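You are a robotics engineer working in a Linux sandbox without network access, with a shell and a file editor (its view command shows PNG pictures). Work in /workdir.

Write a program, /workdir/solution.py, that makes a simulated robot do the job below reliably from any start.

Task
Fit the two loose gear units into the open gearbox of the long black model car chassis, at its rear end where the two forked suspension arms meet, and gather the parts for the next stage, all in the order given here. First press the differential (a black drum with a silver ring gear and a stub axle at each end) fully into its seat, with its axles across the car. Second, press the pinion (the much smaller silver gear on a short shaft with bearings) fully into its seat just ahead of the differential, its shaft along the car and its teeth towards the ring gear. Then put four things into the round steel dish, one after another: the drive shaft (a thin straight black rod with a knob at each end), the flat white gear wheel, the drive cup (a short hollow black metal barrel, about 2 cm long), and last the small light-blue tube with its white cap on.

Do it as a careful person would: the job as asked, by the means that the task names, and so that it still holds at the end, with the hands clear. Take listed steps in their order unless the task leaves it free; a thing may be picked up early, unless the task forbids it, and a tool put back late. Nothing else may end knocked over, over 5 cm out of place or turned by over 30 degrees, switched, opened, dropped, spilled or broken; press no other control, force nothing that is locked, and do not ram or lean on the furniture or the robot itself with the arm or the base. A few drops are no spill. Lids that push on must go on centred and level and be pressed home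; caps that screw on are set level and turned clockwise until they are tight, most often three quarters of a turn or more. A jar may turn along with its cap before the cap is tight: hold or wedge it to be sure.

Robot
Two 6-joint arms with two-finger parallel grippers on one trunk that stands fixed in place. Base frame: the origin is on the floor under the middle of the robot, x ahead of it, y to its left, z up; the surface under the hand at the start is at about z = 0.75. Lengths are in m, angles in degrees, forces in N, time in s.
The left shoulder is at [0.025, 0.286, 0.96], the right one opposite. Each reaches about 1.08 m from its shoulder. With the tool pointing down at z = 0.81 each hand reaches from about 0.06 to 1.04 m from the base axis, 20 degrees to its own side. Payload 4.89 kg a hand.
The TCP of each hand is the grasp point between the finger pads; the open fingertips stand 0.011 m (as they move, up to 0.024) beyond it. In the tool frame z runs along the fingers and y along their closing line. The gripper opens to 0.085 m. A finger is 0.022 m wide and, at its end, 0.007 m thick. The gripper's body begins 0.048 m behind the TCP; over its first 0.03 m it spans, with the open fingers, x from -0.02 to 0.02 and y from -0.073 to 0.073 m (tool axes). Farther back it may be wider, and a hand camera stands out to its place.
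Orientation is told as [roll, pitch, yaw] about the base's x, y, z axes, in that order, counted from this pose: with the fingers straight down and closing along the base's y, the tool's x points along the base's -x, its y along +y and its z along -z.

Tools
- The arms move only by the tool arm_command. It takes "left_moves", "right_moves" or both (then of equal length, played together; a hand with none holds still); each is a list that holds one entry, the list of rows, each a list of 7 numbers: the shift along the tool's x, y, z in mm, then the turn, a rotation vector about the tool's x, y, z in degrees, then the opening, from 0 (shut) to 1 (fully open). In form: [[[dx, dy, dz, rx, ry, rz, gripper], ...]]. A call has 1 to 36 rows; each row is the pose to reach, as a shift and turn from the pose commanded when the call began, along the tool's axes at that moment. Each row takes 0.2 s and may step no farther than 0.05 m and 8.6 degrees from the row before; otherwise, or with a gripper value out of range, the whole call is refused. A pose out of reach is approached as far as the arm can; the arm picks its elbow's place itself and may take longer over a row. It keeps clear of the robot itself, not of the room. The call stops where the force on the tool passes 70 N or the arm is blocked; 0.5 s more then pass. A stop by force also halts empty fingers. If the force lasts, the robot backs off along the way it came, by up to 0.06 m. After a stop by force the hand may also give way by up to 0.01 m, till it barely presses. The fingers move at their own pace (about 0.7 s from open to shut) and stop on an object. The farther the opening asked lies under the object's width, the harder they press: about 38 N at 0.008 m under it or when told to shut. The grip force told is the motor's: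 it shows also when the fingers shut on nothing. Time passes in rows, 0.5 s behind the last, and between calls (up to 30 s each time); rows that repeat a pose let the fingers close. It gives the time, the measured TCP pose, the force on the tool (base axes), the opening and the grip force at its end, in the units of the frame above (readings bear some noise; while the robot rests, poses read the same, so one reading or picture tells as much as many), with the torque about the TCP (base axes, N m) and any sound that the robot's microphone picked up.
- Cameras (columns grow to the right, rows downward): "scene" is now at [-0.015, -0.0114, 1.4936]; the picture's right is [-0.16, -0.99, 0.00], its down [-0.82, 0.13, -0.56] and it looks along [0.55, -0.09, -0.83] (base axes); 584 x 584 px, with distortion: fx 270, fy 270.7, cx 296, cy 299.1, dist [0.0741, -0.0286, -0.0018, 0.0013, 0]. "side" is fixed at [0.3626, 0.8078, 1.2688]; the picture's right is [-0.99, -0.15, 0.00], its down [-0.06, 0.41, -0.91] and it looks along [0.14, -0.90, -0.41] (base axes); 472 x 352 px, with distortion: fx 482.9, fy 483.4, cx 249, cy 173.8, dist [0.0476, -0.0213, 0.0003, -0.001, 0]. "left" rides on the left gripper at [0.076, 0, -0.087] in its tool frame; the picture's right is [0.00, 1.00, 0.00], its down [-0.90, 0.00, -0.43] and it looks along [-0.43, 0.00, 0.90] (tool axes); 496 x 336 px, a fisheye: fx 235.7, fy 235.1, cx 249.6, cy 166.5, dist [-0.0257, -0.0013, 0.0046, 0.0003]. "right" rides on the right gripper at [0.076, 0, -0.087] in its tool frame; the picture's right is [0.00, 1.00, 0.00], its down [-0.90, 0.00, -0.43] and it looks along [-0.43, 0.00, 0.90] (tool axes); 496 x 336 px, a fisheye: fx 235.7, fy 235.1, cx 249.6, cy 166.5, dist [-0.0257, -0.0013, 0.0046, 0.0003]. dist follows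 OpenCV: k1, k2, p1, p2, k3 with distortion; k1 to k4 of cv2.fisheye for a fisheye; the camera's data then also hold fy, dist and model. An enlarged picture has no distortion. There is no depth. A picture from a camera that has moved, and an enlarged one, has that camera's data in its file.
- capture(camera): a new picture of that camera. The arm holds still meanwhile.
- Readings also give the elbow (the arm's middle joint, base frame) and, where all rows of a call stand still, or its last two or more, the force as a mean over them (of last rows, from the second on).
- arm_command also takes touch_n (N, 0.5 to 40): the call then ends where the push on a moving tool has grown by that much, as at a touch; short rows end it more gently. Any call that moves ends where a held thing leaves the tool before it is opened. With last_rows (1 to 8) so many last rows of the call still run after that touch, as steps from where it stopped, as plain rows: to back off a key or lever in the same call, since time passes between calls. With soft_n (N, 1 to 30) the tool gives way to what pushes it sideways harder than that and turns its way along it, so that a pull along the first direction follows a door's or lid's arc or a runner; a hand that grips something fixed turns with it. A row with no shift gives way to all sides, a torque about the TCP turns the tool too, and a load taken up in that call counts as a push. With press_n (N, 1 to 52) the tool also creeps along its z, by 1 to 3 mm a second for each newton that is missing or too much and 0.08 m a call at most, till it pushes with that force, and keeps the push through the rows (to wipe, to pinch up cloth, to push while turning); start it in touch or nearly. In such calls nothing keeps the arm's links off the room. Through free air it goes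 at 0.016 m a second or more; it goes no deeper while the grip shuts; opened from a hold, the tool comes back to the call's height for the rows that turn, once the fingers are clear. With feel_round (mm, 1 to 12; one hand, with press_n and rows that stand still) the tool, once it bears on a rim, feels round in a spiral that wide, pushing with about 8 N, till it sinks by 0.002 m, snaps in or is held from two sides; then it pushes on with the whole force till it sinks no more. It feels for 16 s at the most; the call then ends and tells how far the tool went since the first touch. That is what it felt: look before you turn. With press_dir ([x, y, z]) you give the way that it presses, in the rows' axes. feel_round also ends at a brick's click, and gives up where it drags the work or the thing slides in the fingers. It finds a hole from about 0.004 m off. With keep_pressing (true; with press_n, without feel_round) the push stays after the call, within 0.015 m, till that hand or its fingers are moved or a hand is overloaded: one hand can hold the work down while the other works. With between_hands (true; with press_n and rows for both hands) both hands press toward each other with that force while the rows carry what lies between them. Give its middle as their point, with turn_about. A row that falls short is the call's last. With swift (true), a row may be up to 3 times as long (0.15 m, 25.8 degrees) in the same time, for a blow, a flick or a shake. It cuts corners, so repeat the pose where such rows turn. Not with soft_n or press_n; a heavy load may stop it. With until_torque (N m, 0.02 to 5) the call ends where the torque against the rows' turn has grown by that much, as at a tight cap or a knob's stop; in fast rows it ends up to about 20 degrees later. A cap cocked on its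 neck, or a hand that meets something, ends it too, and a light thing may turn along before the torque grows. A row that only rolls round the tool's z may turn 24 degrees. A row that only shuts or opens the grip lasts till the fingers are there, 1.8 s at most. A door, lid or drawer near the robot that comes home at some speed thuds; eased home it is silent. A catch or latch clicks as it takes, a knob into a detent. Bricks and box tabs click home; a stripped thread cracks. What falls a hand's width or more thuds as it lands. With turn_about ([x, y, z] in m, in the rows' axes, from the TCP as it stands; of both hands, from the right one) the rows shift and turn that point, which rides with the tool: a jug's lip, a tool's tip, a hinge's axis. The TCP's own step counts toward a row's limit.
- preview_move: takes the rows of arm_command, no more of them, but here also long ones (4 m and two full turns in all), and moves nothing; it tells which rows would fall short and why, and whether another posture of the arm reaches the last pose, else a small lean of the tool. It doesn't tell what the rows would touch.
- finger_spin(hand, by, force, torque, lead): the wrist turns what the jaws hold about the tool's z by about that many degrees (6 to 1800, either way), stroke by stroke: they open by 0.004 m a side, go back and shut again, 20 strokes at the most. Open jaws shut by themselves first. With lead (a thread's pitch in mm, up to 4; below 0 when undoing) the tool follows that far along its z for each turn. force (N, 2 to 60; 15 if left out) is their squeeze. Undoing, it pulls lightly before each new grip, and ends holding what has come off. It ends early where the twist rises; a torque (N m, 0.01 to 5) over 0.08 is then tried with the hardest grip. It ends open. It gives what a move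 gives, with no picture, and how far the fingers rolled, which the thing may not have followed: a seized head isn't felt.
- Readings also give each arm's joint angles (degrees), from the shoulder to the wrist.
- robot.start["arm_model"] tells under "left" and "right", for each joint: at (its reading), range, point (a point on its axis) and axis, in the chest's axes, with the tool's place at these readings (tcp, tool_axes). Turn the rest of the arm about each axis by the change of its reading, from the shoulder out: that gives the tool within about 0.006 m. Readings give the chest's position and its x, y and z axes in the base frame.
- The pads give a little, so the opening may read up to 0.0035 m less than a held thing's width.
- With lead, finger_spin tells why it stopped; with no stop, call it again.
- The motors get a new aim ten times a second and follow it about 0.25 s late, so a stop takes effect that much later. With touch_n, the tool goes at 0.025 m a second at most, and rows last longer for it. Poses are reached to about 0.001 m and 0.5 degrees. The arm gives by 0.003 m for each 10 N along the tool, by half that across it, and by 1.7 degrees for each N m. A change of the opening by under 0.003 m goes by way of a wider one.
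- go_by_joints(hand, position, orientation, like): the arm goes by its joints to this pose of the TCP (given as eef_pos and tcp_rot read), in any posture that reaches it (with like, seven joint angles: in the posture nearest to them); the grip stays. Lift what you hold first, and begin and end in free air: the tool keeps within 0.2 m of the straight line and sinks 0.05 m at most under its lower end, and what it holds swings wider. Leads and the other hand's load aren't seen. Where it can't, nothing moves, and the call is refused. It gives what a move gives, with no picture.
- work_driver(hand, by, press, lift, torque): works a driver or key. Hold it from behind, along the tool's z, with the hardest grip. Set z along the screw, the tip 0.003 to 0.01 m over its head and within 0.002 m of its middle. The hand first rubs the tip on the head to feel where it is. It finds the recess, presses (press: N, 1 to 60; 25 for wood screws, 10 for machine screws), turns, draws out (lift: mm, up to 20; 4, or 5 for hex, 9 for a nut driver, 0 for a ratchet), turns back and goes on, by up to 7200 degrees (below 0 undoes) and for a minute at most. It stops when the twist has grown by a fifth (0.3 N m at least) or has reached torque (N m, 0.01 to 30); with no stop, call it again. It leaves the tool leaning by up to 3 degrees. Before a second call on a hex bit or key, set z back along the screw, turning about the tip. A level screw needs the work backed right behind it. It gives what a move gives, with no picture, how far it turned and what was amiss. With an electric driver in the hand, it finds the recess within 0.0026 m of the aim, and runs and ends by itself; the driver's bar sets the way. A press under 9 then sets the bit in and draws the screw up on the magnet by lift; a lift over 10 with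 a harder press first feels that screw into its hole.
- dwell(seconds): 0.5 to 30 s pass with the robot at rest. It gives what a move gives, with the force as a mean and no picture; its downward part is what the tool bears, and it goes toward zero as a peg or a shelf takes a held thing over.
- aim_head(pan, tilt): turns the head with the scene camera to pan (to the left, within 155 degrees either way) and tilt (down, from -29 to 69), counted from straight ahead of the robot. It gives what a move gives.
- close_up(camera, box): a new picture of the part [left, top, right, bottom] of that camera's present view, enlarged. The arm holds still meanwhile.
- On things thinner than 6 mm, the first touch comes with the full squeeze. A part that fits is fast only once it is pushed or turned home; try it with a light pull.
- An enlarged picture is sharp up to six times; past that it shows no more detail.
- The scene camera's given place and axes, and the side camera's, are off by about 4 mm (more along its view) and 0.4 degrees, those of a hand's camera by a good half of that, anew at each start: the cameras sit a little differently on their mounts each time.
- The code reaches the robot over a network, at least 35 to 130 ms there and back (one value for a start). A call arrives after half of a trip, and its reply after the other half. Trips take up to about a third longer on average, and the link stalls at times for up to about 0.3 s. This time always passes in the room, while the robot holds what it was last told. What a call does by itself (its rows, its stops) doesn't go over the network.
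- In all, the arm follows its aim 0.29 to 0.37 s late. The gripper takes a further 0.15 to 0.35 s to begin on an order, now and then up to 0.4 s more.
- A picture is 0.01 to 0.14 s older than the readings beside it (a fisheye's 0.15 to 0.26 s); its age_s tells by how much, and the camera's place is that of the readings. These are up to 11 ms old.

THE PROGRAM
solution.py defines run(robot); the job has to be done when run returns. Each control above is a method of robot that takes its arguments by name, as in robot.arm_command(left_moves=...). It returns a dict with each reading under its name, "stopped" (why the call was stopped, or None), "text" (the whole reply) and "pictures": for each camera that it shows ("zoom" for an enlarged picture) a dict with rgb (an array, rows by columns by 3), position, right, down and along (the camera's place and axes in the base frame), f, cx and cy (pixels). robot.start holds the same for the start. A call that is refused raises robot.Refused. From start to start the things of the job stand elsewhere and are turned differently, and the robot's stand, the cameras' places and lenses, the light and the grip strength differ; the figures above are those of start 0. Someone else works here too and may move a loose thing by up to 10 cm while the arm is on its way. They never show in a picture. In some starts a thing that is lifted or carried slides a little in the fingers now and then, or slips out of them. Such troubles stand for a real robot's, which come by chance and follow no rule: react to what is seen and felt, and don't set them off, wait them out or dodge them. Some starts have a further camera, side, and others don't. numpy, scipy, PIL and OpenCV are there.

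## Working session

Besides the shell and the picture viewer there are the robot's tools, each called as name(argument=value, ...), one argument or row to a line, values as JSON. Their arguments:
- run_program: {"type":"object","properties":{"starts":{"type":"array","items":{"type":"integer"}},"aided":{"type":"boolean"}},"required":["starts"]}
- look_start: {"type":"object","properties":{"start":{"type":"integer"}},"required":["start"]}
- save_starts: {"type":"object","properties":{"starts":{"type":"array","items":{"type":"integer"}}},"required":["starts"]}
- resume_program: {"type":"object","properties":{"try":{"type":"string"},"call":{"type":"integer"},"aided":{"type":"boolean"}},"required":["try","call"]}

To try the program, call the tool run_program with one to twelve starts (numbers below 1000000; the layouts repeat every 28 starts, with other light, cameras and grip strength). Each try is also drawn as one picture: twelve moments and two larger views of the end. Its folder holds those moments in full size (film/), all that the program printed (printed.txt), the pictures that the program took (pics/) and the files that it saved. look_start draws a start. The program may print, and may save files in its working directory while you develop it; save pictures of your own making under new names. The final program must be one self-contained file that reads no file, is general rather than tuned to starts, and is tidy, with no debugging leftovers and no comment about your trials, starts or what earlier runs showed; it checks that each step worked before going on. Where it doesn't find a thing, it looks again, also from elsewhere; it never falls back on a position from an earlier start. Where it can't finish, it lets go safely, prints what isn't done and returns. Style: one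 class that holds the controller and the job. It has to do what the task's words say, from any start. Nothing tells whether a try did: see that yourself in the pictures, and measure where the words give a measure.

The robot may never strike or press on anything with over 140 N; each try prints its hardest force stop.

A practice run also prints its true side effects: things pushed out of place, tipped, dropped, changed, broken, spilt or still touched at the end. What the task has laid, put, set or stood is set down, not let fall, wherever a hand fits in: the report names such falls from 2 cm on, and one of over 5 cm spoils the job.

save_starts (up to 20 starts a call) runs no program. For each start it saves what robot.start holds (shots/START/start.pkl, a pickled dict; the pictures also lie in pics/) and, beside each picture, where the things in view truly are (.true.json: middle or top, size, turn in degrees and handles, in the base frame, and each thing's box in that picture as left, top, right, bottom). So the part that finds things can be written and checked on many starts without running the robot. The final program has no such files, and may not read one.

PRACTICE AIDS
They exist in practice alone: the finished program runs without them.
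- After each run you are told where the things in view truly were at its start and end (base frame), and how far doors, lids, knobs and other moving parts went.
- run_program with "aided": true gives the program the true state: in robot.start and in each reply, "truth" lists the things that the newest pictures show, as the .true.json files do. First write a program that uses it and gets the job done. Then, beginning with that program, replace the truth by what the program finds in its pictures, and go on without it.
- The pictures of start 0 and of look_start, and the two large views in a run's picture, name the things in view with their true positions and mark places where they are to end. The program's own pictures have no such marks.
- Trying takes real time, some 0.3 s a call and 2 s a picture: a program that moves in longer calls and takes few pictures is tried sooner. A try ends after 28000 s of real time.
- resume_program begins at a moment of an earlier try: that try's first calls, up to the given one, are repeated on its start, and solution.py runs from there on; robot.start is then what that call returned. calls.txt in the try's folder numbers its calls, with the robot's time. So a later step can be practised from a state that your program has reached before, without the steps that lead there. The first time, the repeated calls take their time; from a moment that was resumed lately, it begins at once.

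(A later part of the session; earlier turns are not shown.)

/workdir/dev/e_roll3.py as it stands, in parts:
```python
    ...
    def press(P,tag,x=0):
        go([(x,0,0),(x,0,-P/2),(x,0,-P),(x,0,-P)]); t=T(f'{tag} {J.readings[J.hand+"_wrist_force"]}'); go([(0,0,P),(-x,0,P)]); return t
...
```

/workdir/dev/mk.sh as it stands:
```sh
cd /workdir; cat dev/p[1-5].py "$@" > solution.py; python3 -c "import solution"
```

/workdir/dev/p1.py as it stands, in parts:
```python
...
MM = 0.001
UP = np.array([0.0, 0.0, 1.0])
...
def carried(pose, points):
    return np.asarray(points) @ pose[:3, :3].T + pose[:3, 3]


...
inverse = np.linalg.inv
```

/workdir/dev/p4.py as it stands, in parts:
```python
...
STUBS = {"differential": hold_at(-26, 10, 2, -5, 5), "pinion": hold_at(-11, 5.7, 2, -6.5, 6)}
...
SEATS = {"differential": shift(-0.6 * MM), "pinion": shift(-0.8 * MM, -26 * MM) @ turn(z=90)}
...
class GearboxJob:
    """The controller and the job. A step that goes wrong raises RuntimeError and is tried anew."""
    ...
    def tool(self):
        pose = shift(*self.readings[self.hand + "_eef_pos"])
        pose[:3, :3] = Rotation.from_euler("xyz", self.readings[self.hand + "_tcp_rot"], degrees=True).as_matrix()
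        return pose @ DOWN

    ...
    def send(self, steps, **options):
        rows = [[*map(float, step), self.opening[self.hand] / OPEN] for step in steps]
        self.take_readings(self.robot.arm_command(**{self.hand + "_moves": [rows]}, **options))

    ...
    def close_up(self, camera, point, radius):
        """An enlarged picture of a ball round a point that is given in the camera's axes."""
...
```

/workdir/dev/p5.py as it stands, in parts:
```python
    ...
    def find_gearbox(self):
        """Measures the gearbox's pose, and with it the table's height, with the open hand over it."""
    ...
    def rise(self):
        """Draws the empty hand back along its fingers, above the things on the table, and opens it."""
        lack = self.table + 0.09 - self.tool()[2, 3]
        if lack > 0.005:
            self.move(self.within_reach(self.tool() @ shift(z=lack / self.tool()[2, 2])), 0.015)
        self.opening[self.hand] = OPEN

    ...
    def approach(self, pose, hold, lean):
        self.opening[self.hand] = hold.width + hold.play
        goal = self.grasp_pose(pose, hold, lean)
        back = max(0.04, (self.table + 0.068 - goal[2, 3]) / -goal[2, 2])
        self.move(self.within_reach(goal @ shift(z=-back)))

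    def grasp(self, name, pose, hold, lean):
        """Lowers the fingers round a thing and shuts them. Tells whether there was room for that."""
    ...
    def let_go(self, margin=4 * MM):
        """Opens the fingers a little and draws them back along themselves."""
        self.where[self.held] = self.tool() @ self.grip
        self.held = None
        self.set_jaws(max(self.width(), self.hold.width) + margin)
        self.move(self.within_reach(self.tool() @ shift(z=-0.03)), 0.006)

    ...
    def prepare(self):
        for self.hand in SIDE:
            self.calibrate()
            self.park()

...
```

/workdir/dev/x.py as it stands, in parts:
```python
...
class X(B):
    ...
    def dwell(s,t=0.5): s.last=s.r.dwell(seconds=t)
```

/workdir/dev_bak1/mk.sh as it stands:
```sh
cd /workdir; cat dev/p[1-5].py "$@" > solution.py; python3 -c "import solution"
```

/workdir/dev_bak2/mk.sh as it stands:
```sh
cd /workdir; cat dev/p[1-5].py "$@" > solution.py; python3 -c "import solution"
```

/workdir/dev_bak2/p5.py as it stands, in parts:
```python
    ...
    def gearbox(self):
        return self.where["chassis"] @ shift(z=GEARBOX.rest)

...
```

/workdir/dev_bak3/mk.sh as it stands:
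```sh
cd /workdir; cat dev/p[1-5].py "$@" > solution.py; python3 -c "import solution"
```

resume_program(
  try="033_start200",
  call=204,
  aided=true,
)

```text
start 200: the program ran to its end; ended at 558 s after 84 calls; force stops 0; side effects: none; picture: runs/049_start200/film.png
truly, at the start (base frame, m): model car chassis middle [0.843, -0.171, 0.766], turned -179.0 degrees; drive shaft middle [0.426, -0.194, 0.753], turned -95.0 degrees; steel parts dish middle [0.412, 0.085, 0.76], turned -140.0 degrees; spur gear middle [0.367, -0.22, 0.752], turned -103.0 degrees; drive cup middle [0.754, 0.132, 0.756], turned 47.0 degrees; thread lock tube middle [0.679, 0.238, 0.756], turned 39.0 degrees; grease pot lid middle [0.75, 0.47, 0.779], turned -80.0 degrees; white cap middle [0.66, 0.261, 0.758], turned 39.0 degrees; art brush middle [0.615, 0.43, 0.755], turned 2.0 degrees; grease pot middle [0.75, 0.47, 0.765], turned -80.0 degrees; small screwdriver middle [0.585, 0.314, 0.758], turned 7.0 degrees; art brush middle [0.6, 0.458, 0.755], turned -1.0 degrees; 3 mm silver hex key middle [0.562, 0.359, 0.751], turned -10.0 degrees; gearbox cover middle [0.688, -0.182, 0.761], turned 176.0 degrees; blue cap middle [0.93, 0.42, 0.848], turned -75.0 degrees; crown gear middle [0.567, -0.05, 0.765], turned to -0.0 degrees (shut 0.0, open 360.0)
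truly, at the end (base frame, m): model car chassis middle [0.843, -0.171, 0.766], turned -179.0 degrees; drive shaft middle [0.412, 0.076, 0.757], turned 180.0 degrees; steel parts dish middle [0.412, 0.085, 0.76], turned -140.0 degrees; spur gear middle [0.412, 0.109, 0.756], turned -22.0 degrees; drive cup middle [0.411, 0.06, 0.76], turned 0.0 degrees; thread lock tube middle [0.41, 0.085, 0.76], turned -94.0 degrees; grub screw middle [0.413, 0.064, 0.764], turned to 0.0 degrees (shut 0.0, open 400.0); white cap middle [0.44, 0.084, 0.762], turned -94.0 degrees; steel washer middle [0.43, 0.104, 0.755], turned -100.0 degrees; steel washer middle [0.441, 0.085, 0.755], turned -140.0 degrees; 2 mm black hex key middle [0.65, 0.075, 0.751], turned -102.0 degrees; parts scale tare button middle [0.529, 0.545, 0.769], slid to -0.0 (shut 0.0, open 0.002); small screwdriver middle [0.585, 0.314, 0.758], turned 7.0 degrees; instruction sheet middle [0.335, 0.7, 0.75], its own corners [[0.223, 0.763, 0.75], [0.238, 0.615, 0.75], [0.447, 0.637, 0.75], [0.432, 0.784, 0.75]], 100% lying open; parts scale middle [0.615, 0.6, 0.759], turned -90.0 degrees; 3 mm silver hex key middle [0.562, 0.359, 0.751], turned -10.0 degrees
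truly, parts that move: crown gear turns from 0 (shut) to 360 (open) degrees: -0 at the start, -3.6 to 2.8 on the way, 2.8 at the end; parts scale tare button slides from 0 (shut) to 2 (open) mm: -0 at the start, -0 to -0 on the way, -0 at the end; shock absorber rod slides from 0 (shut) to 11 (open) mm: -0 at the start, -0 to -0 on the way, -0 at the end; tester switch slides from 0 (shut) to 10 (open) mm: 0 at the start, 0 to 0 on the way, 0 at the end; tester knob turns from 0 (shut) to 135 (open) degrees: 45 at the start, 45 to 45 on the way, 45 at the end; right suspension arm turns from 0 (shut) to 22 (open) degrees: -0 at the start, -0 to -0 on the way, -0 at the end; left suspension arm turns from 0 (shut) to 22 (open) degrees: -0 at the start, -0 to -0 on the way, -0 at the end; pinion shaft turns from 0 (shut) to 360 (open) degrees: -0 at the start, -0 to 19 on the way, 19 at the end
INSPECT left | differential [1.  0.  0.5] tilt0 | pinion [0.1 0.2 0.5] tilt0 | re-press differential: silent | re-press pinion: silent | pinion at 3mm: 0.1N, then press: snap | differential at 3mm: 3.2N, then press: silent
```

resume_program(
  try="033_start202",
  call=229,
  aided=true,
)

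```text
start 202: the program ran to its end; ended at 601 s after 88 calls; force stops 0; side effects: none; picture: runs/050_start202/film.png
truly, at the start (base frame, m): model car chassis middle [0.893, -0.221, 0.766], turned -179.0 degrees; drive shaft middle [0.495, -0.163, 0.753], turned -35.0 degrees; steel parts dish middle [0.494, 0.062, 0.76], turned -158.0 degrees; spur gear middle [0.424, -0.192, 0.752], turned 164.0 degrees; drive cup middle [0.804, 0.082, 0.756], turned 47.0 degrees; thread lock tube middle [0.729, 0.188, 0.756], turned 39.0 degrees; white cap middle [0.71, 0.211, 0.758], turned 39.0 degrees; small screwdriver middle [0.635, 0.264, 0.758], turned 7.0 degrees; 3 mm silver hex key middle [0.612, 0.309, 0.751], turned -10.0 degrees; 2 mm black hex key middle [0.7, 0.025, 0.751], turned -102.0 degrees; steel washer middle [0.517, 0.075, 0.755], turned -118.0 degrees; model rear wing middle [0.74, -0.45, 0.781], turned -6.0 degrees; art brush middle [0.665, 0.38, 0.755], turned 2.0 degrees; gearbox cover middle [0.738, -0.232, 0.761], turned 176.0 degrees; steel washer middle [0.521, 0.054, 0.755], turned -158.0 degrees; pinion shaft middle [0.6, 0.001, 0.756], turned to -0.0 degrees (shut 0.0, open 360.0)
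truly, at the end (base frame, m): model car chassis middle [0.892, -0.22, 0.766], turned -179.0 degrees; drive shaft middle [0.493, 0.053, 0.757], turned 1.0 degrees; steel parts dish middle [0.494, 0.062, 0.76], turned -158.0 degrees; spur gear middle [0.495, 0.086, 0.756], turned -121.0 degrees; drive cup middle [0.494, 0.034, 0.76], turned 0.0 degrees; thread lock tube middle [0.492, 0.064, 0.76], turned -93.0 degrees; grub screw middle [0.497, 0.039, 0.764], turned to 0.0 degrees (shut 0.0, open 400.0); white cap middle [0.522, 0.064, 0.762], turned -93.0 degrees; steel washer middle [0.518, 0.074, 0.755], turned -118.0 degrees; steel washer middle [0.522, 0.053, 0.755], turned -157.0 degrees; 2 mm black hex key middle [0.7, 0.025, 0.751], turned -102.0 degrees; small screwdriver middle [0.635, 0.264, 0.758], turned 7.0 degrees; 3 mm silver hex key middle [0.612, 0.309, 0.751], turned -10.0 degrees; hub carrier middle [0.567, -0.562, 0.766], turned -120.0 degrees; hub carrier middle [0.568, -0.514, 0.766], turned -70.0 degrees; model shock absorber middle [0.566, -0.615, 0.757], turned -90.0 degrees
truly, parts that move: pinion shaft turns from 0 (shut) to 360 (open) degrees: -0 at the start, -0 to 33.4 on the way, 32.5 at the end; parts scale tare button slides from 0 (shut) to 2 (open) mm: -0 at the start, -0 to -0 on the way, -0 at the end; crown gear turns from 0 (shut) to 360 (open) degrees: -0 at the start, -4.4 to 7.4 on the way, 7.2 at the end; shock absorber rod slides from 0 (shut) to 11 (open) mm: -0 at the start, -0 to -0 on the way, -0 at the end; tester knob turns from 0 (shut) to 135 (open) degrees: 45 at the start, 45 to 45 on the way, 45 at the end; left suspension arm turns from 0 (shut) to 22 (open) degrees: -0 at the start, -0 to -0 on the way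, -0 at the end; right suspension arm turns from 0 (shut) to 22 (open) degrees: -0 at the start, -0 to -0 on the way, -0 at the end; tester switch slides from 0 (shut) to 10 (open) mm: 0 at the start, 0 to 0 on the way, 0 at the end
INSPECT right | differential [ 1.  -0.1  0.2] tilt0 | pinion [-0.1  0.1  0.2] tilt0 | re-press differential: silent | re-press pinion: silent | pinion at 3mm: 0.0N, then press: snap | differential at 3mm: 3.1N, then press: silent
```

resume_program(
  try="033_start203",
  call=211,
  aided=true,
)

```text
start 203: the program ran to its end; ended at 600 s after 88 calls; force stops 0; side effects: none; picture: runs/051_start203/film.png
truly, at the start (base frame, m): model car chassis middle [0.843, -0.171, 0.766], turned -179.0 degrees; drive shaft middle [0.387, -0.112, 0.753], turned -24.0 degrees; steel parts dish middle [0.453, -0.011, 0.76], turned 72.0 degrees; spur gear middle [0.36, -0.231, 0.752], turned 116.0 degrees; drive cup middle [0.754, 0.132, 0.756], turned 47.0 degrees; thread lock tube middle [0.679, 0.238, 0.756], turned 39.0 degrees; white cap middle [0.66, 0.261, 0.758], turned 39.0 degrees; small screwdriver middle [0.585, 0.314, 0.758], turned 7.0 degrees; cocktail stick middle [0.785, 0.275, 0.751], turned -59.0 degrees; 2 mm black hex key middle [0.65, 0.075, 0.751], turned -102.0 degrees; 3 mm silver hex key middle [0.562, 0.359, 0.751], turned -10.0 degrees; pinion shaft middle [0.55, 0.051, 0.756], turned to -0.0 degrees (shut 0.0, open 360.0); art brush middle [0.615, 0.43, 0.755], turned 2.0 degrees; pinion in its bearings middle [0.55, 0.05, 0.756], turned 180.0 degrees; right suspension arm middle [0.792, 0.019, 0.779], turned to -0.0 degrees (shut 0.0, open 22.0); gearbox cover middle [0.688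, -0.182, 0.761], turned 176.0 degrees
truly, at the end (base frame, m): model car chassis middle [0.843, -0.17, 0.766], turned -180.0 degrees; drive shaft middle [0.453, -0.018, 0.757], turned 0.0 degrees; steel parts dish middle [0.453, -0.011, 0.76], turned 72.0 degrees; spur gear middle [0.453, 0.013, 0.756], turned 166.0 degrees; drive cup middle [0.452, -0.043, 0.761], turned -2.0 degrees; thread lock tube middle [0.451, -0.008, 0.76], turned -94.0 degrees; grub screw middle [0.455, -0.038, 0.765], turned to 0.0 degrees (shut 0.0, open 400.0); white cap middle [0.481, -0.009, 0.762], turned -94.0 degrees; steel washer middle [0.429, -0.026, 0.755], turned 72.0 degrees; steel washer middle [0.447, -0.044, 0.755], turned 110.0 degrees; 2 mm black hex key middle [0.65, 0.075, 0.751], turned -102.0 degrees; parts scale tare button middle [0.529, 0.545, 0.769], slid to -0.0 (shut 0.0, open 0.002); instruction sheet middle [0.335, 0.7, 0.75], its own corners [[0.223, 0.763, 0.75], [0.238, 0.615, 0.75], [0.447, 0.637, 0.75], [0.432, 0.784, 0.75]], 100% lying open; gearbox cover middle [0.688, -0.182, 0.761], turned 176.0 degrees; parts scale middle [0.615, 0.6, 0.759], turned -90.0 degrees; art brush middle [0.6, 0.458, 0.755], turned -1.0 degrees
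truly, parts that move: pinion shaft turns from 0 (shut) to 360 (open) degrees: -0 at the start, -20.8 to 10.5 on the way, -20.8 at the end; right suspension arm turns from 0 (shut) to 22 (open) degrees: -0 at the start, -0 to -0 on the way, -0 at the end; parts scale tare button slides from 0 (shut) to 2 (open) mm: -0 at the start, -0 to -0 on the way, -0 at the end; crown gear turns from 0 (shut) to 360 (open) degrees: -0 at the start, -11.4 to -0 on the way, -11.4 at the end; shock absorber rod slides from 0 (shut) to 11 (open) mm: -0 at the start, -0 to -0 on the way, -0 at the end; tester switch slides from 0 (shut) to 10 (open) mm: 0 at the start, 0 to 0 on the way, 0 at the end; tester knob turns from 0 (shut) to 135 (open) degrees: 45 at the start, 45 to 45 on the way, 45 at the end; left suspension arm turns from 0 (shut) to 22 (open) degrees: -0 at the start, -0 to -0 on the way, -0 at the end
INSPECT left | differential [ 0.7 -0.2  0.3] tilt0 | pinion [-0.2  0.4  0.3] tilt0 | re-press differential: silent | re-press pinion: silent | pinion at 3mm: -0.4N, then press: snap | differential at 3mm: 2.9N, then press: silent
```

resume_program(
  try="033_start205",
  call=210,
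  aided=true,
)

```text
start 205: the program ran to its end; ended at 573 s after 81 calls; force stops 0; side effects: none; picture: runs/052_start205/film.png
truly, at the start (base frame, m): model car chassis middle [0.893, -0.271, 0.766], turned -179.0 degrees; drive shaft middle [0.494, -0.22, 0.753], turned -174.0 degrees; steel parts dish middle [0.499, -0.025, 0.76], turned -102.0 degrees; spur gear middle [0.42, -0.237, 0.752], turned -84.0 degrees; drive cup middle [0.804, 0.032, 0.756], turned 47.0 degrees; thread lock tube middle [0.729, 0.138, 0.756], turned 39.0 degrees; small screwdriver middle [0.635, 0.214, 0.758], turned 7.0 degrees; 3 mm silver hex key middle [0.612, 0.259, 0.751], turned -10.0 degrees; model rear wing middle [0.74, -0.5, 0.781], turned -6.0 degrees; gearbox cover middle [0.738, -0.282, 0.761], turned 176.0 degrees; hub carrier middle [0.568, -0.564, 0.766], turned -70.0 degrees; crown gear middle [0.617, -0.15, 0.765], turned to -0.0 degrees (shut 0.0, open 360.0); art brush middle [0.665, 0.33, 0.755], turned 2.0 degrees; hub carrier middle [0.567, -0.612, 0.766], turned -120.0 degrees; tester switch middle [0.64, -0.64, 0.78], slid to 0.0 (shut 0.0, open 0.01); art brush middle [0.65, 0.358, 0.755], turned -1.0 degrees
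truly, at the end (base frame, m): model car chassis middle [0.893, -0.271, 0.766], turned -179.0 degrees; drive shaft middle [0.498, -0.034, 0.757], turned 180.0 degrees; steel parts dish middle [0.499, -0.025, 0.76], turned -102.0 degrees; spur gear middle [0.497, -0.002, 0.758], turned -3.0 degrees; drive cup middle [0.498, -0.054, 0.76], turned 0.0 degrees; thread lock tube middle [0.496, -0.024, 0.76], turned -94.0 degrees; grub screw middle [0.5, -0.049, 0.764], turned to 0.0 degrees (shut 0.0, open 400.0); white cap middle [0.526, -0.026, 0.762], turned -94.0 degrees; steel washer middle [0.501, 0.001, 0.755], turned -62.0 degrees; steel washer middle [0.521, -0.007, 0.755], turned -102.0 degrees; 2 mm black hex key middle [0.7, -0.025, 0.751], turned -102.0 degrees; instruction sheet middle [0.385, 0.6, 0.75], its own corners [[0.273, 0.663, 0.75], [0.288, 0.515, 0.75], [0.497, 0.537, 0.75], [0.482, 0.684, 0.75]], 100% lying open; small screwdriver middle [0.635, 0.214, 0.758], turned 7.0 degrees; parts scale tare button middle [0.579, 0.445, 0.769], slid to -0.0 (shut 0.0, open 0.002); 3 mm silver hex key middle [0.612, 0.259, 0.751], turned -10.0 degrees; parts scale middle [0.665, 0.5, 0.759], turned -90.0 degrees
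truly, parts that move: crown gear turns from 0 (shut) to 360 (open) degrees: -0 at the start, -0 to 8.1 on the way, 8.1 at the end; tester switch slides from 0 (shut) to 10 (open) mm: 0 at the start, 0 to 0 on the way, 0 at the end; parts scale tare button slides from 0 (shut) to 2 (open) mm: -0 at the start, -0 to -0 on the way, -0 at the end; shock absorber rod slides from 0 (shut) to 11 (open) mm: -0 at the start, -0 to -0 on the way, -0 at the end; tester knob turns from 0 (shut) to 135 (open) degrees: 45 at the start, 45 to 45 on the way, 45 at the end; left suspension arm turns from 0 (shut) to 22 (open) degrees: -0 at the start, -0 to -0 on the way, -0 at the end; right suspension arm turns from 0 (shut) to 22 (open) degrees: -0 at the start, -0 to -0 on the way, -0 at the end; pinion shaft turns from 0 (shut) to 360 (open) degrees: -0 at the start, -0.8 to 17.7 on the way, 17.7 at the end
INSPECT right | differential [0.7 0.2 0.7] tilt0 | pinion [0.2 0.4 0.7] tilt0 | re-press differential: silent | re-press pinion: silent | pinion at 3mm: 0.3N, then press: silent | differential at 3mm: 0.4N, then press: silent
```

resume_program(
  try="033_start208",
  call=211,
  aided=true,
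)

```text
start 208: the program ran to its end; ended at 564 s after 82 calls; force stops 0; side effects: none; picture: runs/053_start208/film.png
truly, at the start (base frame, m): model car chassis middle [0.893, -0.221, 0.766], turned -179.0 degrees; drive shaft middle [0.468, -0.26, 0.753], turned 68.0 degrees; steel parts dish middle [0.429, 0.04, 0.76], turned -88.0 degrees; spur gear middle [0.38, -0.209, 0.752], turned -83.0 degrees; drive cup middle [0.804, 0.082, 0.756], turned 47.0 degrees; thread lock tube middle [0.729, 0.188, 0.756], turned 39.0 degrees; small screwdriver middle [0.635, 0.264, 0.758], turned 7.0 degrees; white cap middle [0.71, 0.211, 0.758], turned 39.0 degrees; gearbox cover middle [0.738, -0.232, 0.761], turned 176.0 degrees; 3 mm silver hex key middle [0.612, 0.309, 0.751], turned -10.0 degrees; model rear wing middle [0.74, -0.45, 0.781], turned -6.0 degrees; cocktail stick middle [0.773, 0.192, 0.751], turned -18.0 degrees; 2 mm black hex key middle [0.7, 0.025, 0.751], turned -102.0 degrees; crown gear middle [0.617, -0.1, 0.765], turned to -0.0 degrees (shut 0.0, open 360.0); differential middle [0.614, -0.1, 0.764], turned 180.0 degrees; pinion shaft middle [0.6, 0.001, 0.756], turned to -0.0 degrees (shut 0.0, open 360.0)
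truly, at the end (base frame, m): model car chassis middle [0.893, -0.221, 0.766], turned -179.0 degrees; drive shaft middle [0.428, 0.032, 0.757], turned 0.0 degrees; steel parts dish middle [0.429, 0.04, 0.76], turned -88.0 degrees; spur gear middle [0.43, 0.064, 0.758], turned -6.0 degrees; drive cup middle [0.429, 0.013, 0.76], turned 0.0 degrees; thread lock tube middle [0.427, 0.043, 0.76], turned -91.0 degrees; grub screw middle [0.431, 0.018, 0.764], turned to -0.0 degrees (shut 0.0, open 400.0); white cap middle [0.457, 0.043, 0.762], turned -91.0 degrees; steel washer middle [0.425, 0.066, 0.755], turned -48.0 degrees; steel washer middle [0.447, 0.062, 0.755], turned -88.0 degrees; instruction sheet middle [0.385, 0.65, 0.75], its own corners [[0.273, 0.713, 0.75], [0.288, 0.565, 0.75], [0.497, 0.587, 0.75], [0.482, 0.734, 0.75]], 100% lying open; 2 mm black hex key middle [0.7, 0.025, 0.751], turned -102.0 degrees; parts scale tare button middle [0.579, 0.495, 0.769], slid to -0.0 (shut 0.0, open 0.002); small screwdriver middle [0.635, 0.264, 0.758], turned 7.0 degrees; 3 mm silver hex key middle [0.612, 0.309, 0.751], turned -10.0 degrees; parts scale middle [0.665, 0.55, 0.759], turned -90.0 degrees
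truly, parts that move: crown gear turns from 0 (shut) to 360 (open) degrees: -0 at the start, -0 to 10.5 on the way, 10.5 at the end; pinion shaft turns from 0 (shut) to 360 (open) degrees: -0 at the start, -0 to 14.2 on the way, 14.2 at the end; parts scale tare button slides from 0 (shut) to 2 (open) mm: -0 at the start, -0 to -0 on the way, -0 at the end; shock absorber rod slides from 0 (shut) to 11 (open) mm: -0 at the start, -0 to -0 on the way, -0 at the end; tester switch slides from 0 (shut) to 10 (open) mm: 0 at the start, 0 to 0 on the way, 0 at the end; left suspension arm turns from 0 (shut) to 22 (open) degrees: -0 at the start, -0 to -0 on the way, -0 at the end; right suspension arm turns from 0 (shut) to 22 (open) degrees: -0 at the start, -0 to -0 on the way, -0 at the end; tester knob turns from 0 (shut) to 135 (open) degrees: 45 at the start, 45 to 45 on the way, 45 at the end
INSPECT right | differential [1.3 0.3 0. ] tilt0 | pinion [ 0.3 -0.2  0. ] tilt0 | re-press differential: silent | re-press pinion: silent | pinion at 3mm: 0.3N, then press: snap | differential at 3mm: 3.2N, then press: silent
```

resume_program(
  try="033_start209",
  call=219,
  aided=true,
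)

```text
start 209: the program ran to its end; ended at 587 s after 91 calls; force stops 0; side effects: none; picture: runs/054_start209/film.png
truly, at the start (base frame, m): model car chassis middle [0.843, -0.171, 0.766], turned -179.0 degrees; drive shaft middle [0.452, -0.233, 0.753], turned -59.0 degrees; steel parts dish middle [0.411, 0.002, 0.76], turned 46.0 degrees; spur gear middle [0.283, -0.225, 0.752], turned -130.0 degrees; drive cup middle [0.754, 0.132, 0.756], turned 47.0 degrees; thread lock tube middle [0.679, 0.238, 0.756], turned 39.0 degrees; model rear wing middle [0.69, -0.4, 0.781], turned -6.0 degrees; white cap middle [0.66, 0.261, 0.758], turned 39.0 degrees; nine volt battery middle [0.669, -0.529, 0.778], turned -90.0 degrees; wheel nut middle [0.515, -0.465, 0.78], turned -70.0 degrees; small screwdriver middle [0.585, 0.314, 0.758], turned 7.0 degrees; tester knob middle [0.62, -0.545, 0.782], turned to 45.0 degrees (shut 0.0, open 135.0); tester switch middle [0.59, -0.54, 0.78], slid to 0.0 (shut 0.0, open 0.01); cocktail stick middle [0.723, 0.242, 0.751], turned -18.0 degrees; hub carrier middle [0.518, -0.464, 0.766], turned -70.0 degrees; wheel nut middle [0.515, -0.51, 0.78], turned -120.0 degrees
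truly, at the end (base frame, m): model car chassis middle [0.84, -0.171, 0.766], turned 179.0 degrees; drive shaft middle [0.41, -0.006, 0.758], turned 0.0 degrees; steel parts dish middle [0.411, 0.002, 0.76], turned 46.0 degrees; spur gear middle [0.412, 0.025, 0.756], turned -53.0 degrees; drive cup middle [0.411, -0.022, 0.76], turned 0.0 degrees; thread lock tube middle [0.41, 0.004, 0.76], turned -92.0 degrees; grub screw middle [0.414, -0.017, 0.764], turned to 0.0 degrees (shut 0.0, open 400.0); white cap middle [0.44, 0.003, 0.762], turned -92.0 degrees; steel washer middle [0.395, -0.019, 0.755], turned 86.0 degrees; parts scale tare button middle [0.529, 0.545, 0.769], slid to -0.0 (shut 0.0, open 0.002); 2 mm black hex key middle [0.65, 0.075, 0.751], turned -102.0 degrees; instruction sheet middle [0.335, 0.7, 0.75], its own corners [[0.223, 0.763, 0.75], [0.238, 0.615, 0.75], [0.447, 0.637, 0.75], [0.432, 0.784, 0.75]], 100% lying open; parts scale middle [0.615, 0.6, 0.759], turned -90.0 degrees; art brush middle [0.6, 0.458, 0.755], turned -1.0 degrees; gearbox cover middle [0.688, -0.182, 0.761], turned 176.0 degrees; art brush middle [0.615, 0.43, 0.755], turned 2.0 degrees
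truly, parts that move: tester knob turns from 0 (shut) to 135 (open) degrees: 45 at the start, 45 to 45 on the way, 45 at the end; tester switch slides from 0 (shut) to 10 (open) mm: 0 at the start, 0 to 0 on the way, 0 at the end; parts scale tare button slides from 0 (shut) to 2 (open) mm: -0 at the start, -0 to -0 on the way, -0 at the end; shock absorber rod slides from 0 (shut) to 11 (open) mm: -0 at the start, -0 to -0 on the way, -0 at the end; right suspension arm turns from 0 (shut) to 22 (open) degrees: -0 at the start, -0 to -0 on the way, -0 at the end; left suspension arm turns from 0 (shut) to 22 (open) degrees: -0 at the start, -0 to -0 on the way, -0 at the end; crown gear turns from 0 (shut) to 360 (open) degrees: -0 at the start, -12.5 to 0.5 on the way, -8.8 at the end; pinion shaft turns from 0 (shut) to 360 (open) degrees: -0 at the start, -18.1 to 3.1 on the way, -18.1 at the end
INSPECT left | differential [1.5 0.3 0.1] tilt0 | pinion [ 0.3 -0.4  0.1] tilt0 | re-press differential: silent | re-press pinion: silent | pinion at 3mm: -0.1N, then press: silent | differential at 3mm: -9.5N, then press: silent
```

```bash
cd /workdir && cp final_033.py solution.py && md5sum solution.py && python3 - <<'E'
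import cv2,numpy as np,glob
rows=[]
for n in (106,82,64,200,201,202,203,205,206,207,208,209):
    d=sorted(glob.glob(f'runs/*_start{n}/insp_dish.png'))[-1][:-13]
    a=cv2.imread(d+'insp_gearbox.png'); a=(255*(a/255.)**0.7).astype(np.uint8)
    im=np.vstack([cv2.resize(a,(260,260),interpolation=cv2.INTER_AREA),cv2.resize(cv2.imread(d+'insp_dish.png'),(260,260),interpolation=cv2.INTER_AREA)])
    cv2.putText(im,str(n),(5,20),0,.7,(0,255,255),2); rows.append(im)
cv2.imwrite('/tmp/m.png',np.vstack([np.hstack(rows[:6]),np.hstack(rows[6:])]))
E
```

```text
db8055e9e892ad921dc4c2b57875ce7c  solution.py
```

View /tmp/m.png

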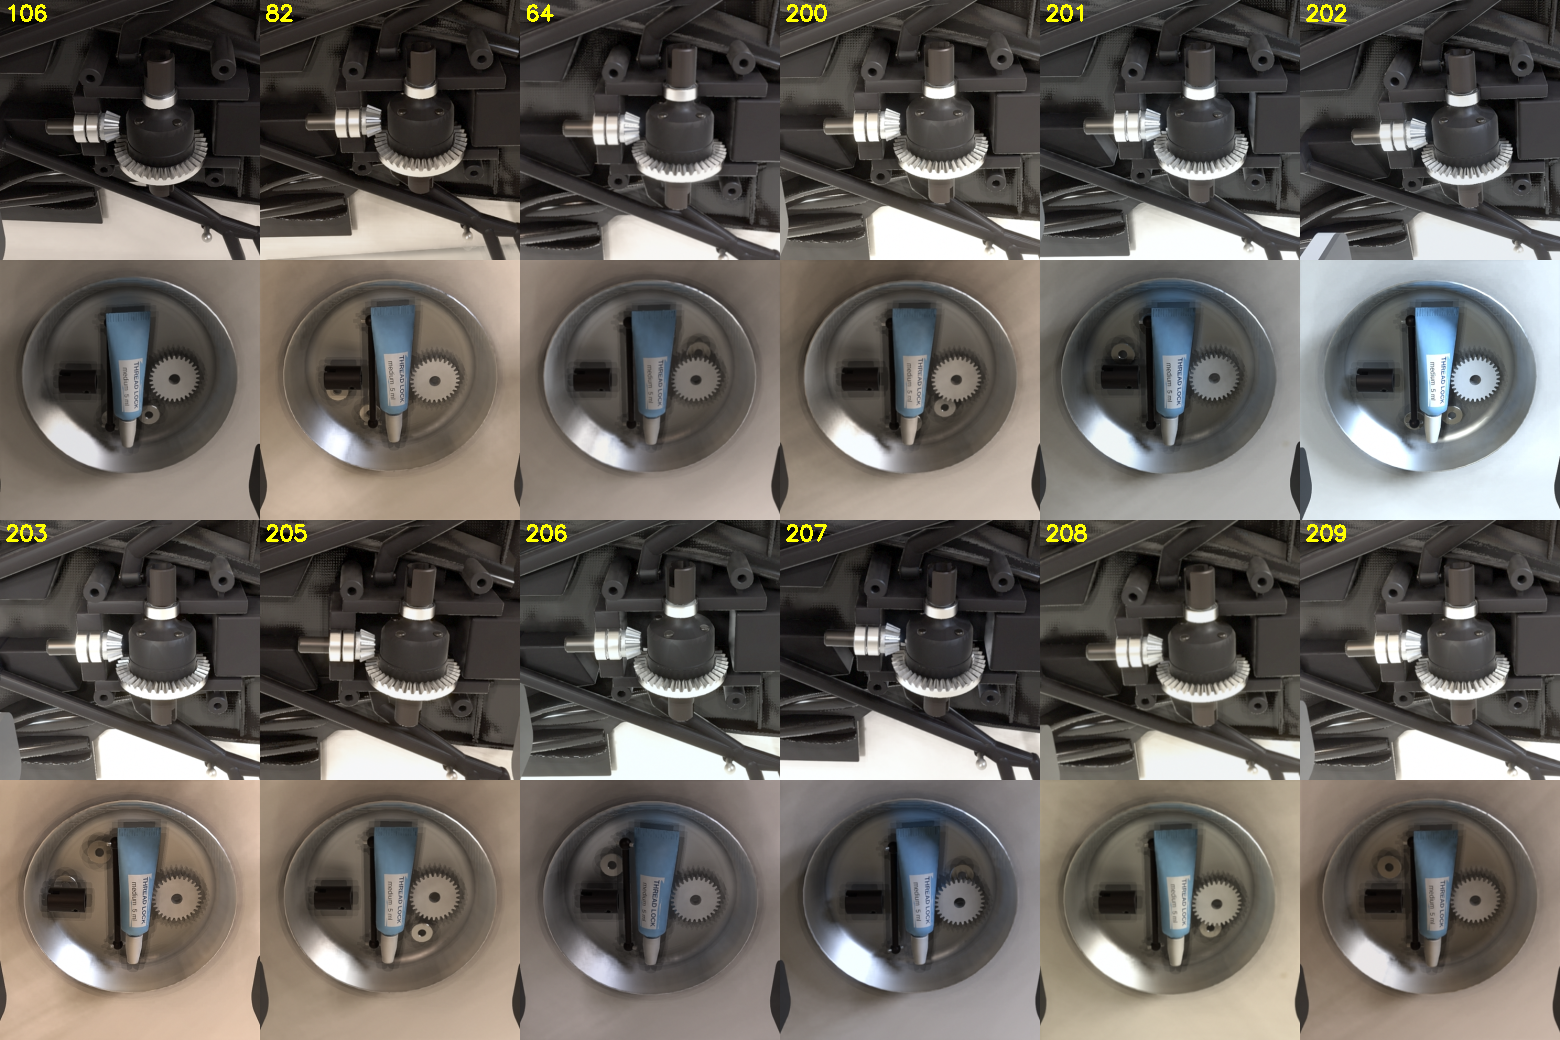

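```bash
cd /workdir && cat > dev/e_insp3.py <<'E'


def run(robot):
    for c in ('scene','left','right'): robot.start.setdefault('pictures',{})[c]=robot.capture(camera=c)['pictures'][c]
    J=GearboxJob(robot); log=open('log.txt','w')
    J.prepare(); J.find_gearbox()
    def F(tag):
        r=[robot.dwell(seconds=2) for _ in range(3)]
        f=np.mean([x[J.hand+'_wrist_force'] for x in r],axis=0)
        o=robot.close_up(camera=J.hand,box=[150,120,350,320]); t={x['name']:x for x in o['truth']}
        k={'pinion':'pinion in its bearings'}.get(name,name)
        print(name[0],tag,round(J.tool()[2,3]*1000,1),np.round(f,1),'SNAP'*J.snapped,*([np.round(carried(inverse(pose),t[k]['centre'])*1000),t[k]['tilt']] if k in t else []),file=log,flush=True); J.snapped=False
        return -f[2]
    for name in SEATS:
        pose=J.gearbox@SEATS[name]
        hold=STUBS[name]._replace(below=1*MM)
        if name=='differential': hold=hold._replace(squeeze=7*MM)
        J.approach(pose,hold,0.0); J.grasp(name,pose,hold,0.0); F('grasp')
        s=J.tool(); up=s[:3,:3].T@UP
        for k in range(1,16):
            J.send([[*up*0.2,0,0,0]]*2)
            if F(k)>1.4 or J.tool()[2,3]-s[2,3]>1.8*MM: break
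        J.send([[*up*-0.2*k,0,0,0]]*2); F('back')
        J.let_go(); J.press(name); F('pressed'); J.rise()
E
sh dev/mk.sh dev/e_insp3.py
```

```text
(no output)
```

resume_program(
  try="033_start209",
  call=219,
  aided=true,
)

```text
start 209: the program ran to its end; ended at 609 s after 109 calls; force stops 0; side effects: none; picture: runs/055_start209/film.png
truly, at the start (base frame, m): model car chassis middle [0.843, -0.171, 0.766], turned -179.0 degrees; drive shaft middle [0.452, -0.233, 0.753], turned -59.0 degrees; steel parts dish middle [0.411, 0.002, 0.76], turned 46.0 degrees; spur gear middle [0.283, -0.225, 0.752], turned -130.0 degrees; drive cup middle [0.754, 0.132, 0.756], turned 47.0 degrees; thread lock tube middle [0.679, 0.238, 0.756], turned 39.0 degrees; model rear wing middle [0.69, -0.4, 0.781], turned -6.0 degrees; white cap middle [0.66, 0.261, 0.758], turned 39.0 degrees; nine volt battery middle [0.669, -0.529, 0.778], turned -90.0 degrees; wheel nut middle [0.515, -0.465, 0.78], turned -70.0 degrees; small screwdriver middle [0.585, 0.314, 0.758], turned 7.0 degrees; tester knob middle [0.62, -0.545, 0.782], turned to 45.0 degrees (shut 0.0, open 135.0); tester switch middle [0.59, -0.54, 0.78], slid to 0.0 (shut 0.0, open 0.01); cocktail stick middle [0.723, 0.242, 0.751], turned -18.0 degrees; hub carrier middle [0.518, -0.464, 0.766], turned -70.0 degrees; wheel nut middle [0.515, -0.51, 0.78], turned -120.0 degrees
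truly, at the end (base frame, m): model car chassis middle [0.843, -0.171, 0.766], turned -179.0 degrees; drive shaft middle [0.41, -0.006, 0.758], turned 0.0 degrees; steel parts dish middle [0.411, 0.002, 0.76], turned 46.0 degrees; spur gear middle [0.412, 0.025, 0.756], turned -53.0 degrees; drive cup middle [0.411, -0.022, 0.76], turned 0.0 degrees; thread lock tube middle [0.41, 0.004, 0.76], turned -92.0 degrees; pinion in its bearings middle [0.843, -0.011, 0.782], turned -178.0 degrees; pinion shaft middle [0.843, -0.01, 0.782], turned to -0.1 degrees (shut 0.0, open 360.0); crown gear middle [0.846, 0.015, 0.782], turned to -1.5 degrees (shut 0.0, open 360.0); left suspension arm middle [0.889, 0.018, 0.777], turned to -0.0 degrees (shut 0.0, open 22.0); right suspension arm middle [0.793, 0.019, 0.779], turned to -0.0 degrees (shut 0.0, open 22.0); gearbox cover middle [0.688, -0.182, 0.761], turned 176.0 degrees; 2 mm black hex key middle [0.65, 0.075, 0.751], turned -102.0 degrees; wheel nut middle [0.515, -0.51, 0.78], turned -120.0 degrees; model shock absorber middle [0.516, -0.565, 0.757], turned -90.0 degrees; hub carrier middle [0.517, -0.512, 0.766], turned -120.0 degrees
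truly, parts that move: tester knob turns from 0 (shut) to 135 (open) degrees: 45 at the start, 45 to 45 on the way, 45 at the end; tester switch slides from 0 (shut) to 10 (open) mm: 0 at the start, 0 to 0 on the way, 0 at the end; parts scale tare button slides from 0 (shut) to 2 (open) mm: -0 at the start, -0 to -0 on the way, -0 at the end; shock absorber rod slides from 0 (shut) to 11 (open) mm: -0 at the start, -0 to -0 on the way, -0 at the end; crown gear turns from 0 (shut) to 360 (open) degrees: -1.4 at the start, -18.7 to -0.8 on the way, -1.5 at the end; right suspension arm turns from 0 (shut) to 22 (open) degrees: -0 at the start, -0 to -0 on the way, -0 at the end; left suspension arm turns from 0 (shut) to 22 (open) degrees: -0 at the start, -0 to -0 on the way, -0 at the end; pinion shaft turns from 0 (shut) to 360 (open) degrees: 0.2 at the start, -51.7 to 2.2 on the way, -0.1 at the end
```

resume_program(
  try="033_start205",
  call=210,
  aided=true,
)

```text
start 205: the program crashed; ended at 597 s after 104 calls; force stops 0; side effects: none; picture: runs/056_start205/film.png
truly, at the start (base frame, m): model car chassis middle [0.893, -0.271, 0.766], turned -179.0 degrees; drive shaft middle [0.494, -0.22, 0.753], turned -174.0 degrees; steel parts dish middle [0.499, -0.025, 0.76], turned -102.0 degrees; spur gear middle [0.42, -0.237, 0.752], turned -84.0 degrees; drive cup middle [0.804, 0.032, 0.756], turned 47.0 degrees; thread lock tube middle [0.729, 0.138, 0.756], turned 39.0 degrees; small screwdriver middle [0.635, 0.214, 0.758], turned 7.0 degrees; 3 mm silver hex key middle [0.612, 0.259, 0.751], turned -10.0 degrees; model rear wing middle [0.74, -0.5, 0.781], turned -6.0 degrees; gearbox cover middle [0.738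, -0.282, 0.761], turned 176.0 degrees; hub carrier middle [0.568, -0.564, 0.766], turned -70.0 degrees; crown gear middle [0.617, -0.15, 0.765], turned to -0.0 degrees (shut 0.0, open 360.0); art brush middle [0.665, 0.33, 0.755], turned 2.0 degrees; hub carrier middle [0.567, -0.612, 0.766], turned -120.0 degrees; tester switch middle [0.64, -0.64, 0.78], slid to 0.0 (shut 0.0, open 0.01); art brush middle [0.65, 0.358, 0.755], turned -1.0 degrees
truly, at the end (base frame, m): model car chassis middle [0.893, -0.27, 0.766], turned -179.0 degrees; drive shaft middle [0.498, -0.034, 0.757], turned 180.0 degrees; steel parts dish middle [0.499, -0.025, 0.76], turned -102.0 degrees; spur gear middle [0.497, -0.002, 0.758], turned -3.0 degrees; drive cup middle [0.498, -0.054, 0.76], turned 0.0 degrees; thread lock tube middle [0.496, -0.024, 0.76], turned -94.0 degrees; pinion in its bearings middle [0.892, -0.11, 0.782], turned -180.0 degrees; pinion shaft middle [0.892, -0.11, 0.782], turned to -48.3 degrees (shut 0.0, open 360.0); differential middle [0.893, -0.084, 0.782], turned -180.0 degrees; crown gear middle [0.896, -0.084, 0.782], turned to -13.1 degrees (shut 0.0, open 360.0); left suspension arm middle [0.938, -0.081, 0.777], turned to -0.0 degrees (shut 0.0, open 22.0); right suspension arm middle [0.843, -0.08, 0.779], turned to -0.0 degrees (shut 0.0, open 22.0); black screw middle [0.753, -0.103, 0.752], turned 130.0 degrees; black screw middle [0.75, -0.14, 0.752], turned 176.0 degrees; black screw middle [0.75, -0.117, 0.752], turned 176.0 degrees; black screw middle [0.75, -0.165, 0.752], turned 176.0 degrees
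truly, parts that move: crown gear turns from 0 (shut) to 360 (open) degrees: -0 at the start, -14.5 to 5.8 on the way, -13.1 at the end; tester switch slides from 0 (shut) to 10 (open) mm: 0 at the start, 0 to 0 on the way, 0 at the end; parts scale tare button slides from 0 (shut) to 2 (open) mm: -0 at the start, -0 to -0 on the way, -0 at the end; tester knob turns from 0 (shut) to 135 (open) degrees: 45 at the start, 45 to 45 on the way, 45 at the end; shock absorber rod slides from 0 (shut) to 11 (open) mm: -0 at the start, -0 to -0 on the way, -0 at the end; left suspension arm turns from 0 (shut) to 22 (open) degrees: -0 at the start, -0 to -0 on the way, -0 at the end; right suspension arm turns from 0 (shut) to 22 (open) degrees: -0 at the start, -0 to -0 on the way, -0 at the end; pinion shaft turns from 0 (shut) to 360 (open) degrees: -0 at the start, -52.6 to 8.4 on the way, -48.3 at the end
Traceback (most recent call last):
  File "solution.py", line 962, in run
    J.approach(pose,hold,0.0); J.grasp(name,pose,hold,0.0); F('grasp')
                               ~~~~~~~^^^^^^^^^^^^^^^^^^^^
  File "solution.py", line 709, in grasp
    raise RuntimeError("the fingers missed the %s" % name)
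RuntimeError: the fingers missed the pinion
```

resume_program(
  try="033_start82",
  call=216,
  aided=true,
)

```text
start 82: the program ran to its end; ended at 662 s after 151 calls; force stops 0; side effects: none; picture: runs/057_start82/film.png
truly, at the start (base frame, m): model car chassis middle [0.877, -0.193, 0.766], turned 176.0 degrees; drive shaft middle [0.45, -0.093, 0.753], turned 38.0 degrees; steel parts dish middle [0.392, 0.071, 0.76], turned 148.0 degrees; spur gear middle [0.334, -0.147, 0.752], turned -157.0 degrees; drive cup middle [0.754, 0.132, 0.756], turned 47.0 degrees; thread lock tube middle [0.679, 0.238, 0.756], turned 39.0 degrees; small screwdriver middle [0.585, 0.314, 0.758], turned 7.0 degrees; white cap middle [0.66, 0.261, 0.758], turned 39.0 degrees; model rear wing middle [0.69, -0.4, 0.781], turned -6.0 degrees; 3 mm silver hex key middle [0.562, 0.359, 0.751], turned -10.0 degrees; art brush middle [0.615, 0.43, 0.755], turned 2.0 degrees; cocktail stick middle [0.723, 0.242, 0.751], turned -18.0 degrees; gearbox cover middle [0.688, -0.182, 0.761], turned 176.0 degrees; art brush middle [0.6, 0.458, 0.755], turned -1.0 degrees; nine volt battery middle [0.669, -0.529, 0.778], turned -90.0 degrees; 2 mm black hex key middle [0.65, 0.075, 0.751], turned -102.0 degrees
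truly, at the end (base frame, m): model car chassis middle [0.876, -0.193, 0.766], turned 176.0 degrees; drive shaft middle [0.391, 0.061, 0.758], turned 0.0 degrees; steel parts dish middle [0.392, 0.071, 0.76], turned 148.0 degrees; spur gear middle [0.394, 0.094, 0.756], turned -92.0 degrees; drive cup middle [0.391, 0.047, 0.76], turned 0.0 degrees; thread lock tube middle [0.39, 0.073, 0.76], turned -91.0 degrees; pinion in its bearings middle [0.888, -0.033, 0.782], turned 176.0 degrees; pinion shaft middle [0.888, -0.032, 0.782], turned to 14.1 degrees (shut 0.0, open 360.0); crown gear middle [0.894, -0.008, 0.782], turned to 3.7 degrees (shut 0.0, open 360.0); right suspension arm middle [0.841, 0.001, 0.779], turned to -0.0 degrees (shut 0.0, open 22.0); left suspension arm middle [0.936, -0.007, 0.777], turned to -0.0 degrees (shut 0.0, open 22.0); black screw middle [0.7, -0.04, 0.752], turned 176.0 degrees; black screw middle [0.703, -0.003, 0.752], turned 130.0 degrees; black screw middle [0.7, -0.017, 0.752], turned 176.0 degrees; black screw middle [0.7, -0.065, 0.752], turned 176.0 degrees; parts scale tare button middle [0.529, 0.545, 0.769], slid to -0.0 (shut 0.0, open 0.002)
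truly, parts that move: parts scale tare button slides from 0 (shut) to 2 (open) mm: -0 at the start, -0 to -0 on the way, -0 at the end; tester knob turns from 0 (shut) to 135 (open) degrees: 45 at the start, 45 to 45 on the way, 45 at the end; shock absorber rod slides from 0 (shut) to 11 (open) mm: -0 at the start, -0 to -0 on the way, -0 at the end; tester switch slides from 0 (shut) to 10 (open) mm: 0 at the start, 0 to 0 on the way, 0 at the end; right suspension arm turns from 0 (shut) to 22 (open) degrees: -0 at the start, -0 to -0 on the way, -0 at the end; left suspension arm turns from 0 (shut) to 22 (open) degrees: -0 at the start, -0 to -0 on the way, -0 at the end; crown gear turns from 0 (shut) to 360 (open) degrees: -0 at the start, -16 to 3.7 on the way, 3.7 at the end; pinion shaft turns from 0 (shut) to 360 (open) degrees: -0 at the start, -45.1 to 14.1 on the way, 14.1 at the end
```

```bash
cd /workdir && cp final_033.py solution.py; tail -n 40 runs/05[567]_start*/log.txt
```

```text
==> runs/055_start209/log.txt <==
d grasp 805.0 [-0.3  0.   2.7]  [1. 0. 0.] 0
d 1 805.1 [0.2 0.2 3.1]  [1. 0. 0.] 0
d 2 805.1 [0.1 0.2 0.7]  [1. 0. 0.] 0
d 3 805.2 [-0.4  0.1  2.8]  [1. 0. 0.] 0
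d 4 806.7 [-0.8  0.4  4.6]  [1. 0. 0.] 0
d 5 806.9 [-1.2  0.3  4.3]  [1. 0. 0.] 0
d back 807.0 [-1.3  1.1  5.9]  [1. 0. 0.] 0
d pressed 836.7 [0.1 0.1 0. ]  [1. 0. 0.] 0
p grasp 805.1 [-0.2 -1.4  7.2] 
p 1 808.2 [-0.5 -2.1  6.7] 
p back 808.2 [-0.1 -1.7  6.4] 
p pressed 830.5 [0.5 0.4 0.3]  [ 0. -0.  0.] 0

==> runs/056_start205/log.txt <==
d grasp 805.2 [-0.1 -0.1  0.1]  [1. 0. 0.] 0
d 1 805.1 [-0.4 -1.7  2.6]  [2. 1. 0.] 0
d 2 805.1 [-0.7 -0.9  2.9]  [2. 1. 0.] 0
d 3 805.1 [0.3 0.1 0.3]  [2. 1. 0.] 0
d 4 805.2 [0.3 0.  0.3]  [2. 1. 0.] 0
d 5 805.3 [-0.1  0.1 -0.2]  [2. 1. 0.] 0
d 6 805.4 [-0.1  0.7  0.3]  [2. 1. 0.] 0
d 7 805.9 [-0.8  0.3  0.3]  [1. 1. 0.] 0
d 8 806.0 [-0.8 -0.2  0.9]  [1. 1. 0.] 0
d 9 806.1 [ 0.   0.2 -2.9]  [1. 0. 0.] 0
d back 806.1 [ 0.4 -0.3  2.2]  [1. 0. 0.] 0
d pressed 836.8 [0.  0.  0.1]  [1. 1. 0.] 0

==> runs/057_start82/log.txt <==
d grasp 805.1 [0.  0.3 3.9]  [ 1. -1.  1.] 0
d 1 805.1 [0.4 0.2 3.7]  [ 1. -1.  1.] 0
d 2 805.1 [ 0.3 -0.4  3. ]  [ 1. -1.  1.] 0
d 3 805.5 [ 0.7 -0.   3.6]  [ 1. -1.  1.] 0
d 4 805.7 [-2.2 -0.3  4.7]  [ 1. -1.  1.] 0
d 5 805.7 [-1.3  0.   5.5]  [ 1. -1.  1.] 0
d 6 805.9 [-1.4 -0.4  3.2]  [ 2. -1.  1.] 0
d 7 806.0 [0.6 1.7 2.6]  [ 2. -1.  1.] 0
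d 8 806.1 [ 0.1 -0.2  3.1]  [ 2. -1.  1.] 0
d 9 806.3 [ 0.1 -0.5  3.5]  [ 2. -1.  1.] 0
d 10 806.4 [ 0.2 -0.1  3.1]  [ 2. -1.  1.] 0
d 11 806.7 [0.  0.2 0.4]  [ 2. -1.  1.] 0
d 12 806.8 [ 0.6 -0.1  0.8]  [ 2. -1.  1.] 0
d 13 807.0 [-0.1  0.3  0.3]  [ 2. -1.  1.] 0
d back 807.1 [-0.7 -2.2  5.1]  [1. 0. 1.] 0
d pressed 838.0 [ 0.3  0.  -0.2]  [1. 0. 1.] 0
p grasp 804.7 [-0.1  0.4  2.2] 
p 1 808.5 [-0.2 -0.2  0.3] 
p back 808.6 [ 0.1 -0.1  0.6] 
p pressed 831.3 [ 0.2 -0.2 -0.4]  [ 0. -0.  1.] 0
```

```bash
cd /workdir && sed -i "s/hold=STUBS\[name\]._replace(below=1\*MM)/hold=STUBS[name]._replace(below=2.5*MM)/; /squeeze=7\*MM/d; s/J.prepare(); J.find_gearbox()/J.prepare(); J.find_gearbox(); J.gearbox[2,3]=0.7817/" dev/e_insp3.py && sh dev/mk.sh dev/e_insp3.py
```

```text
(no output)
```

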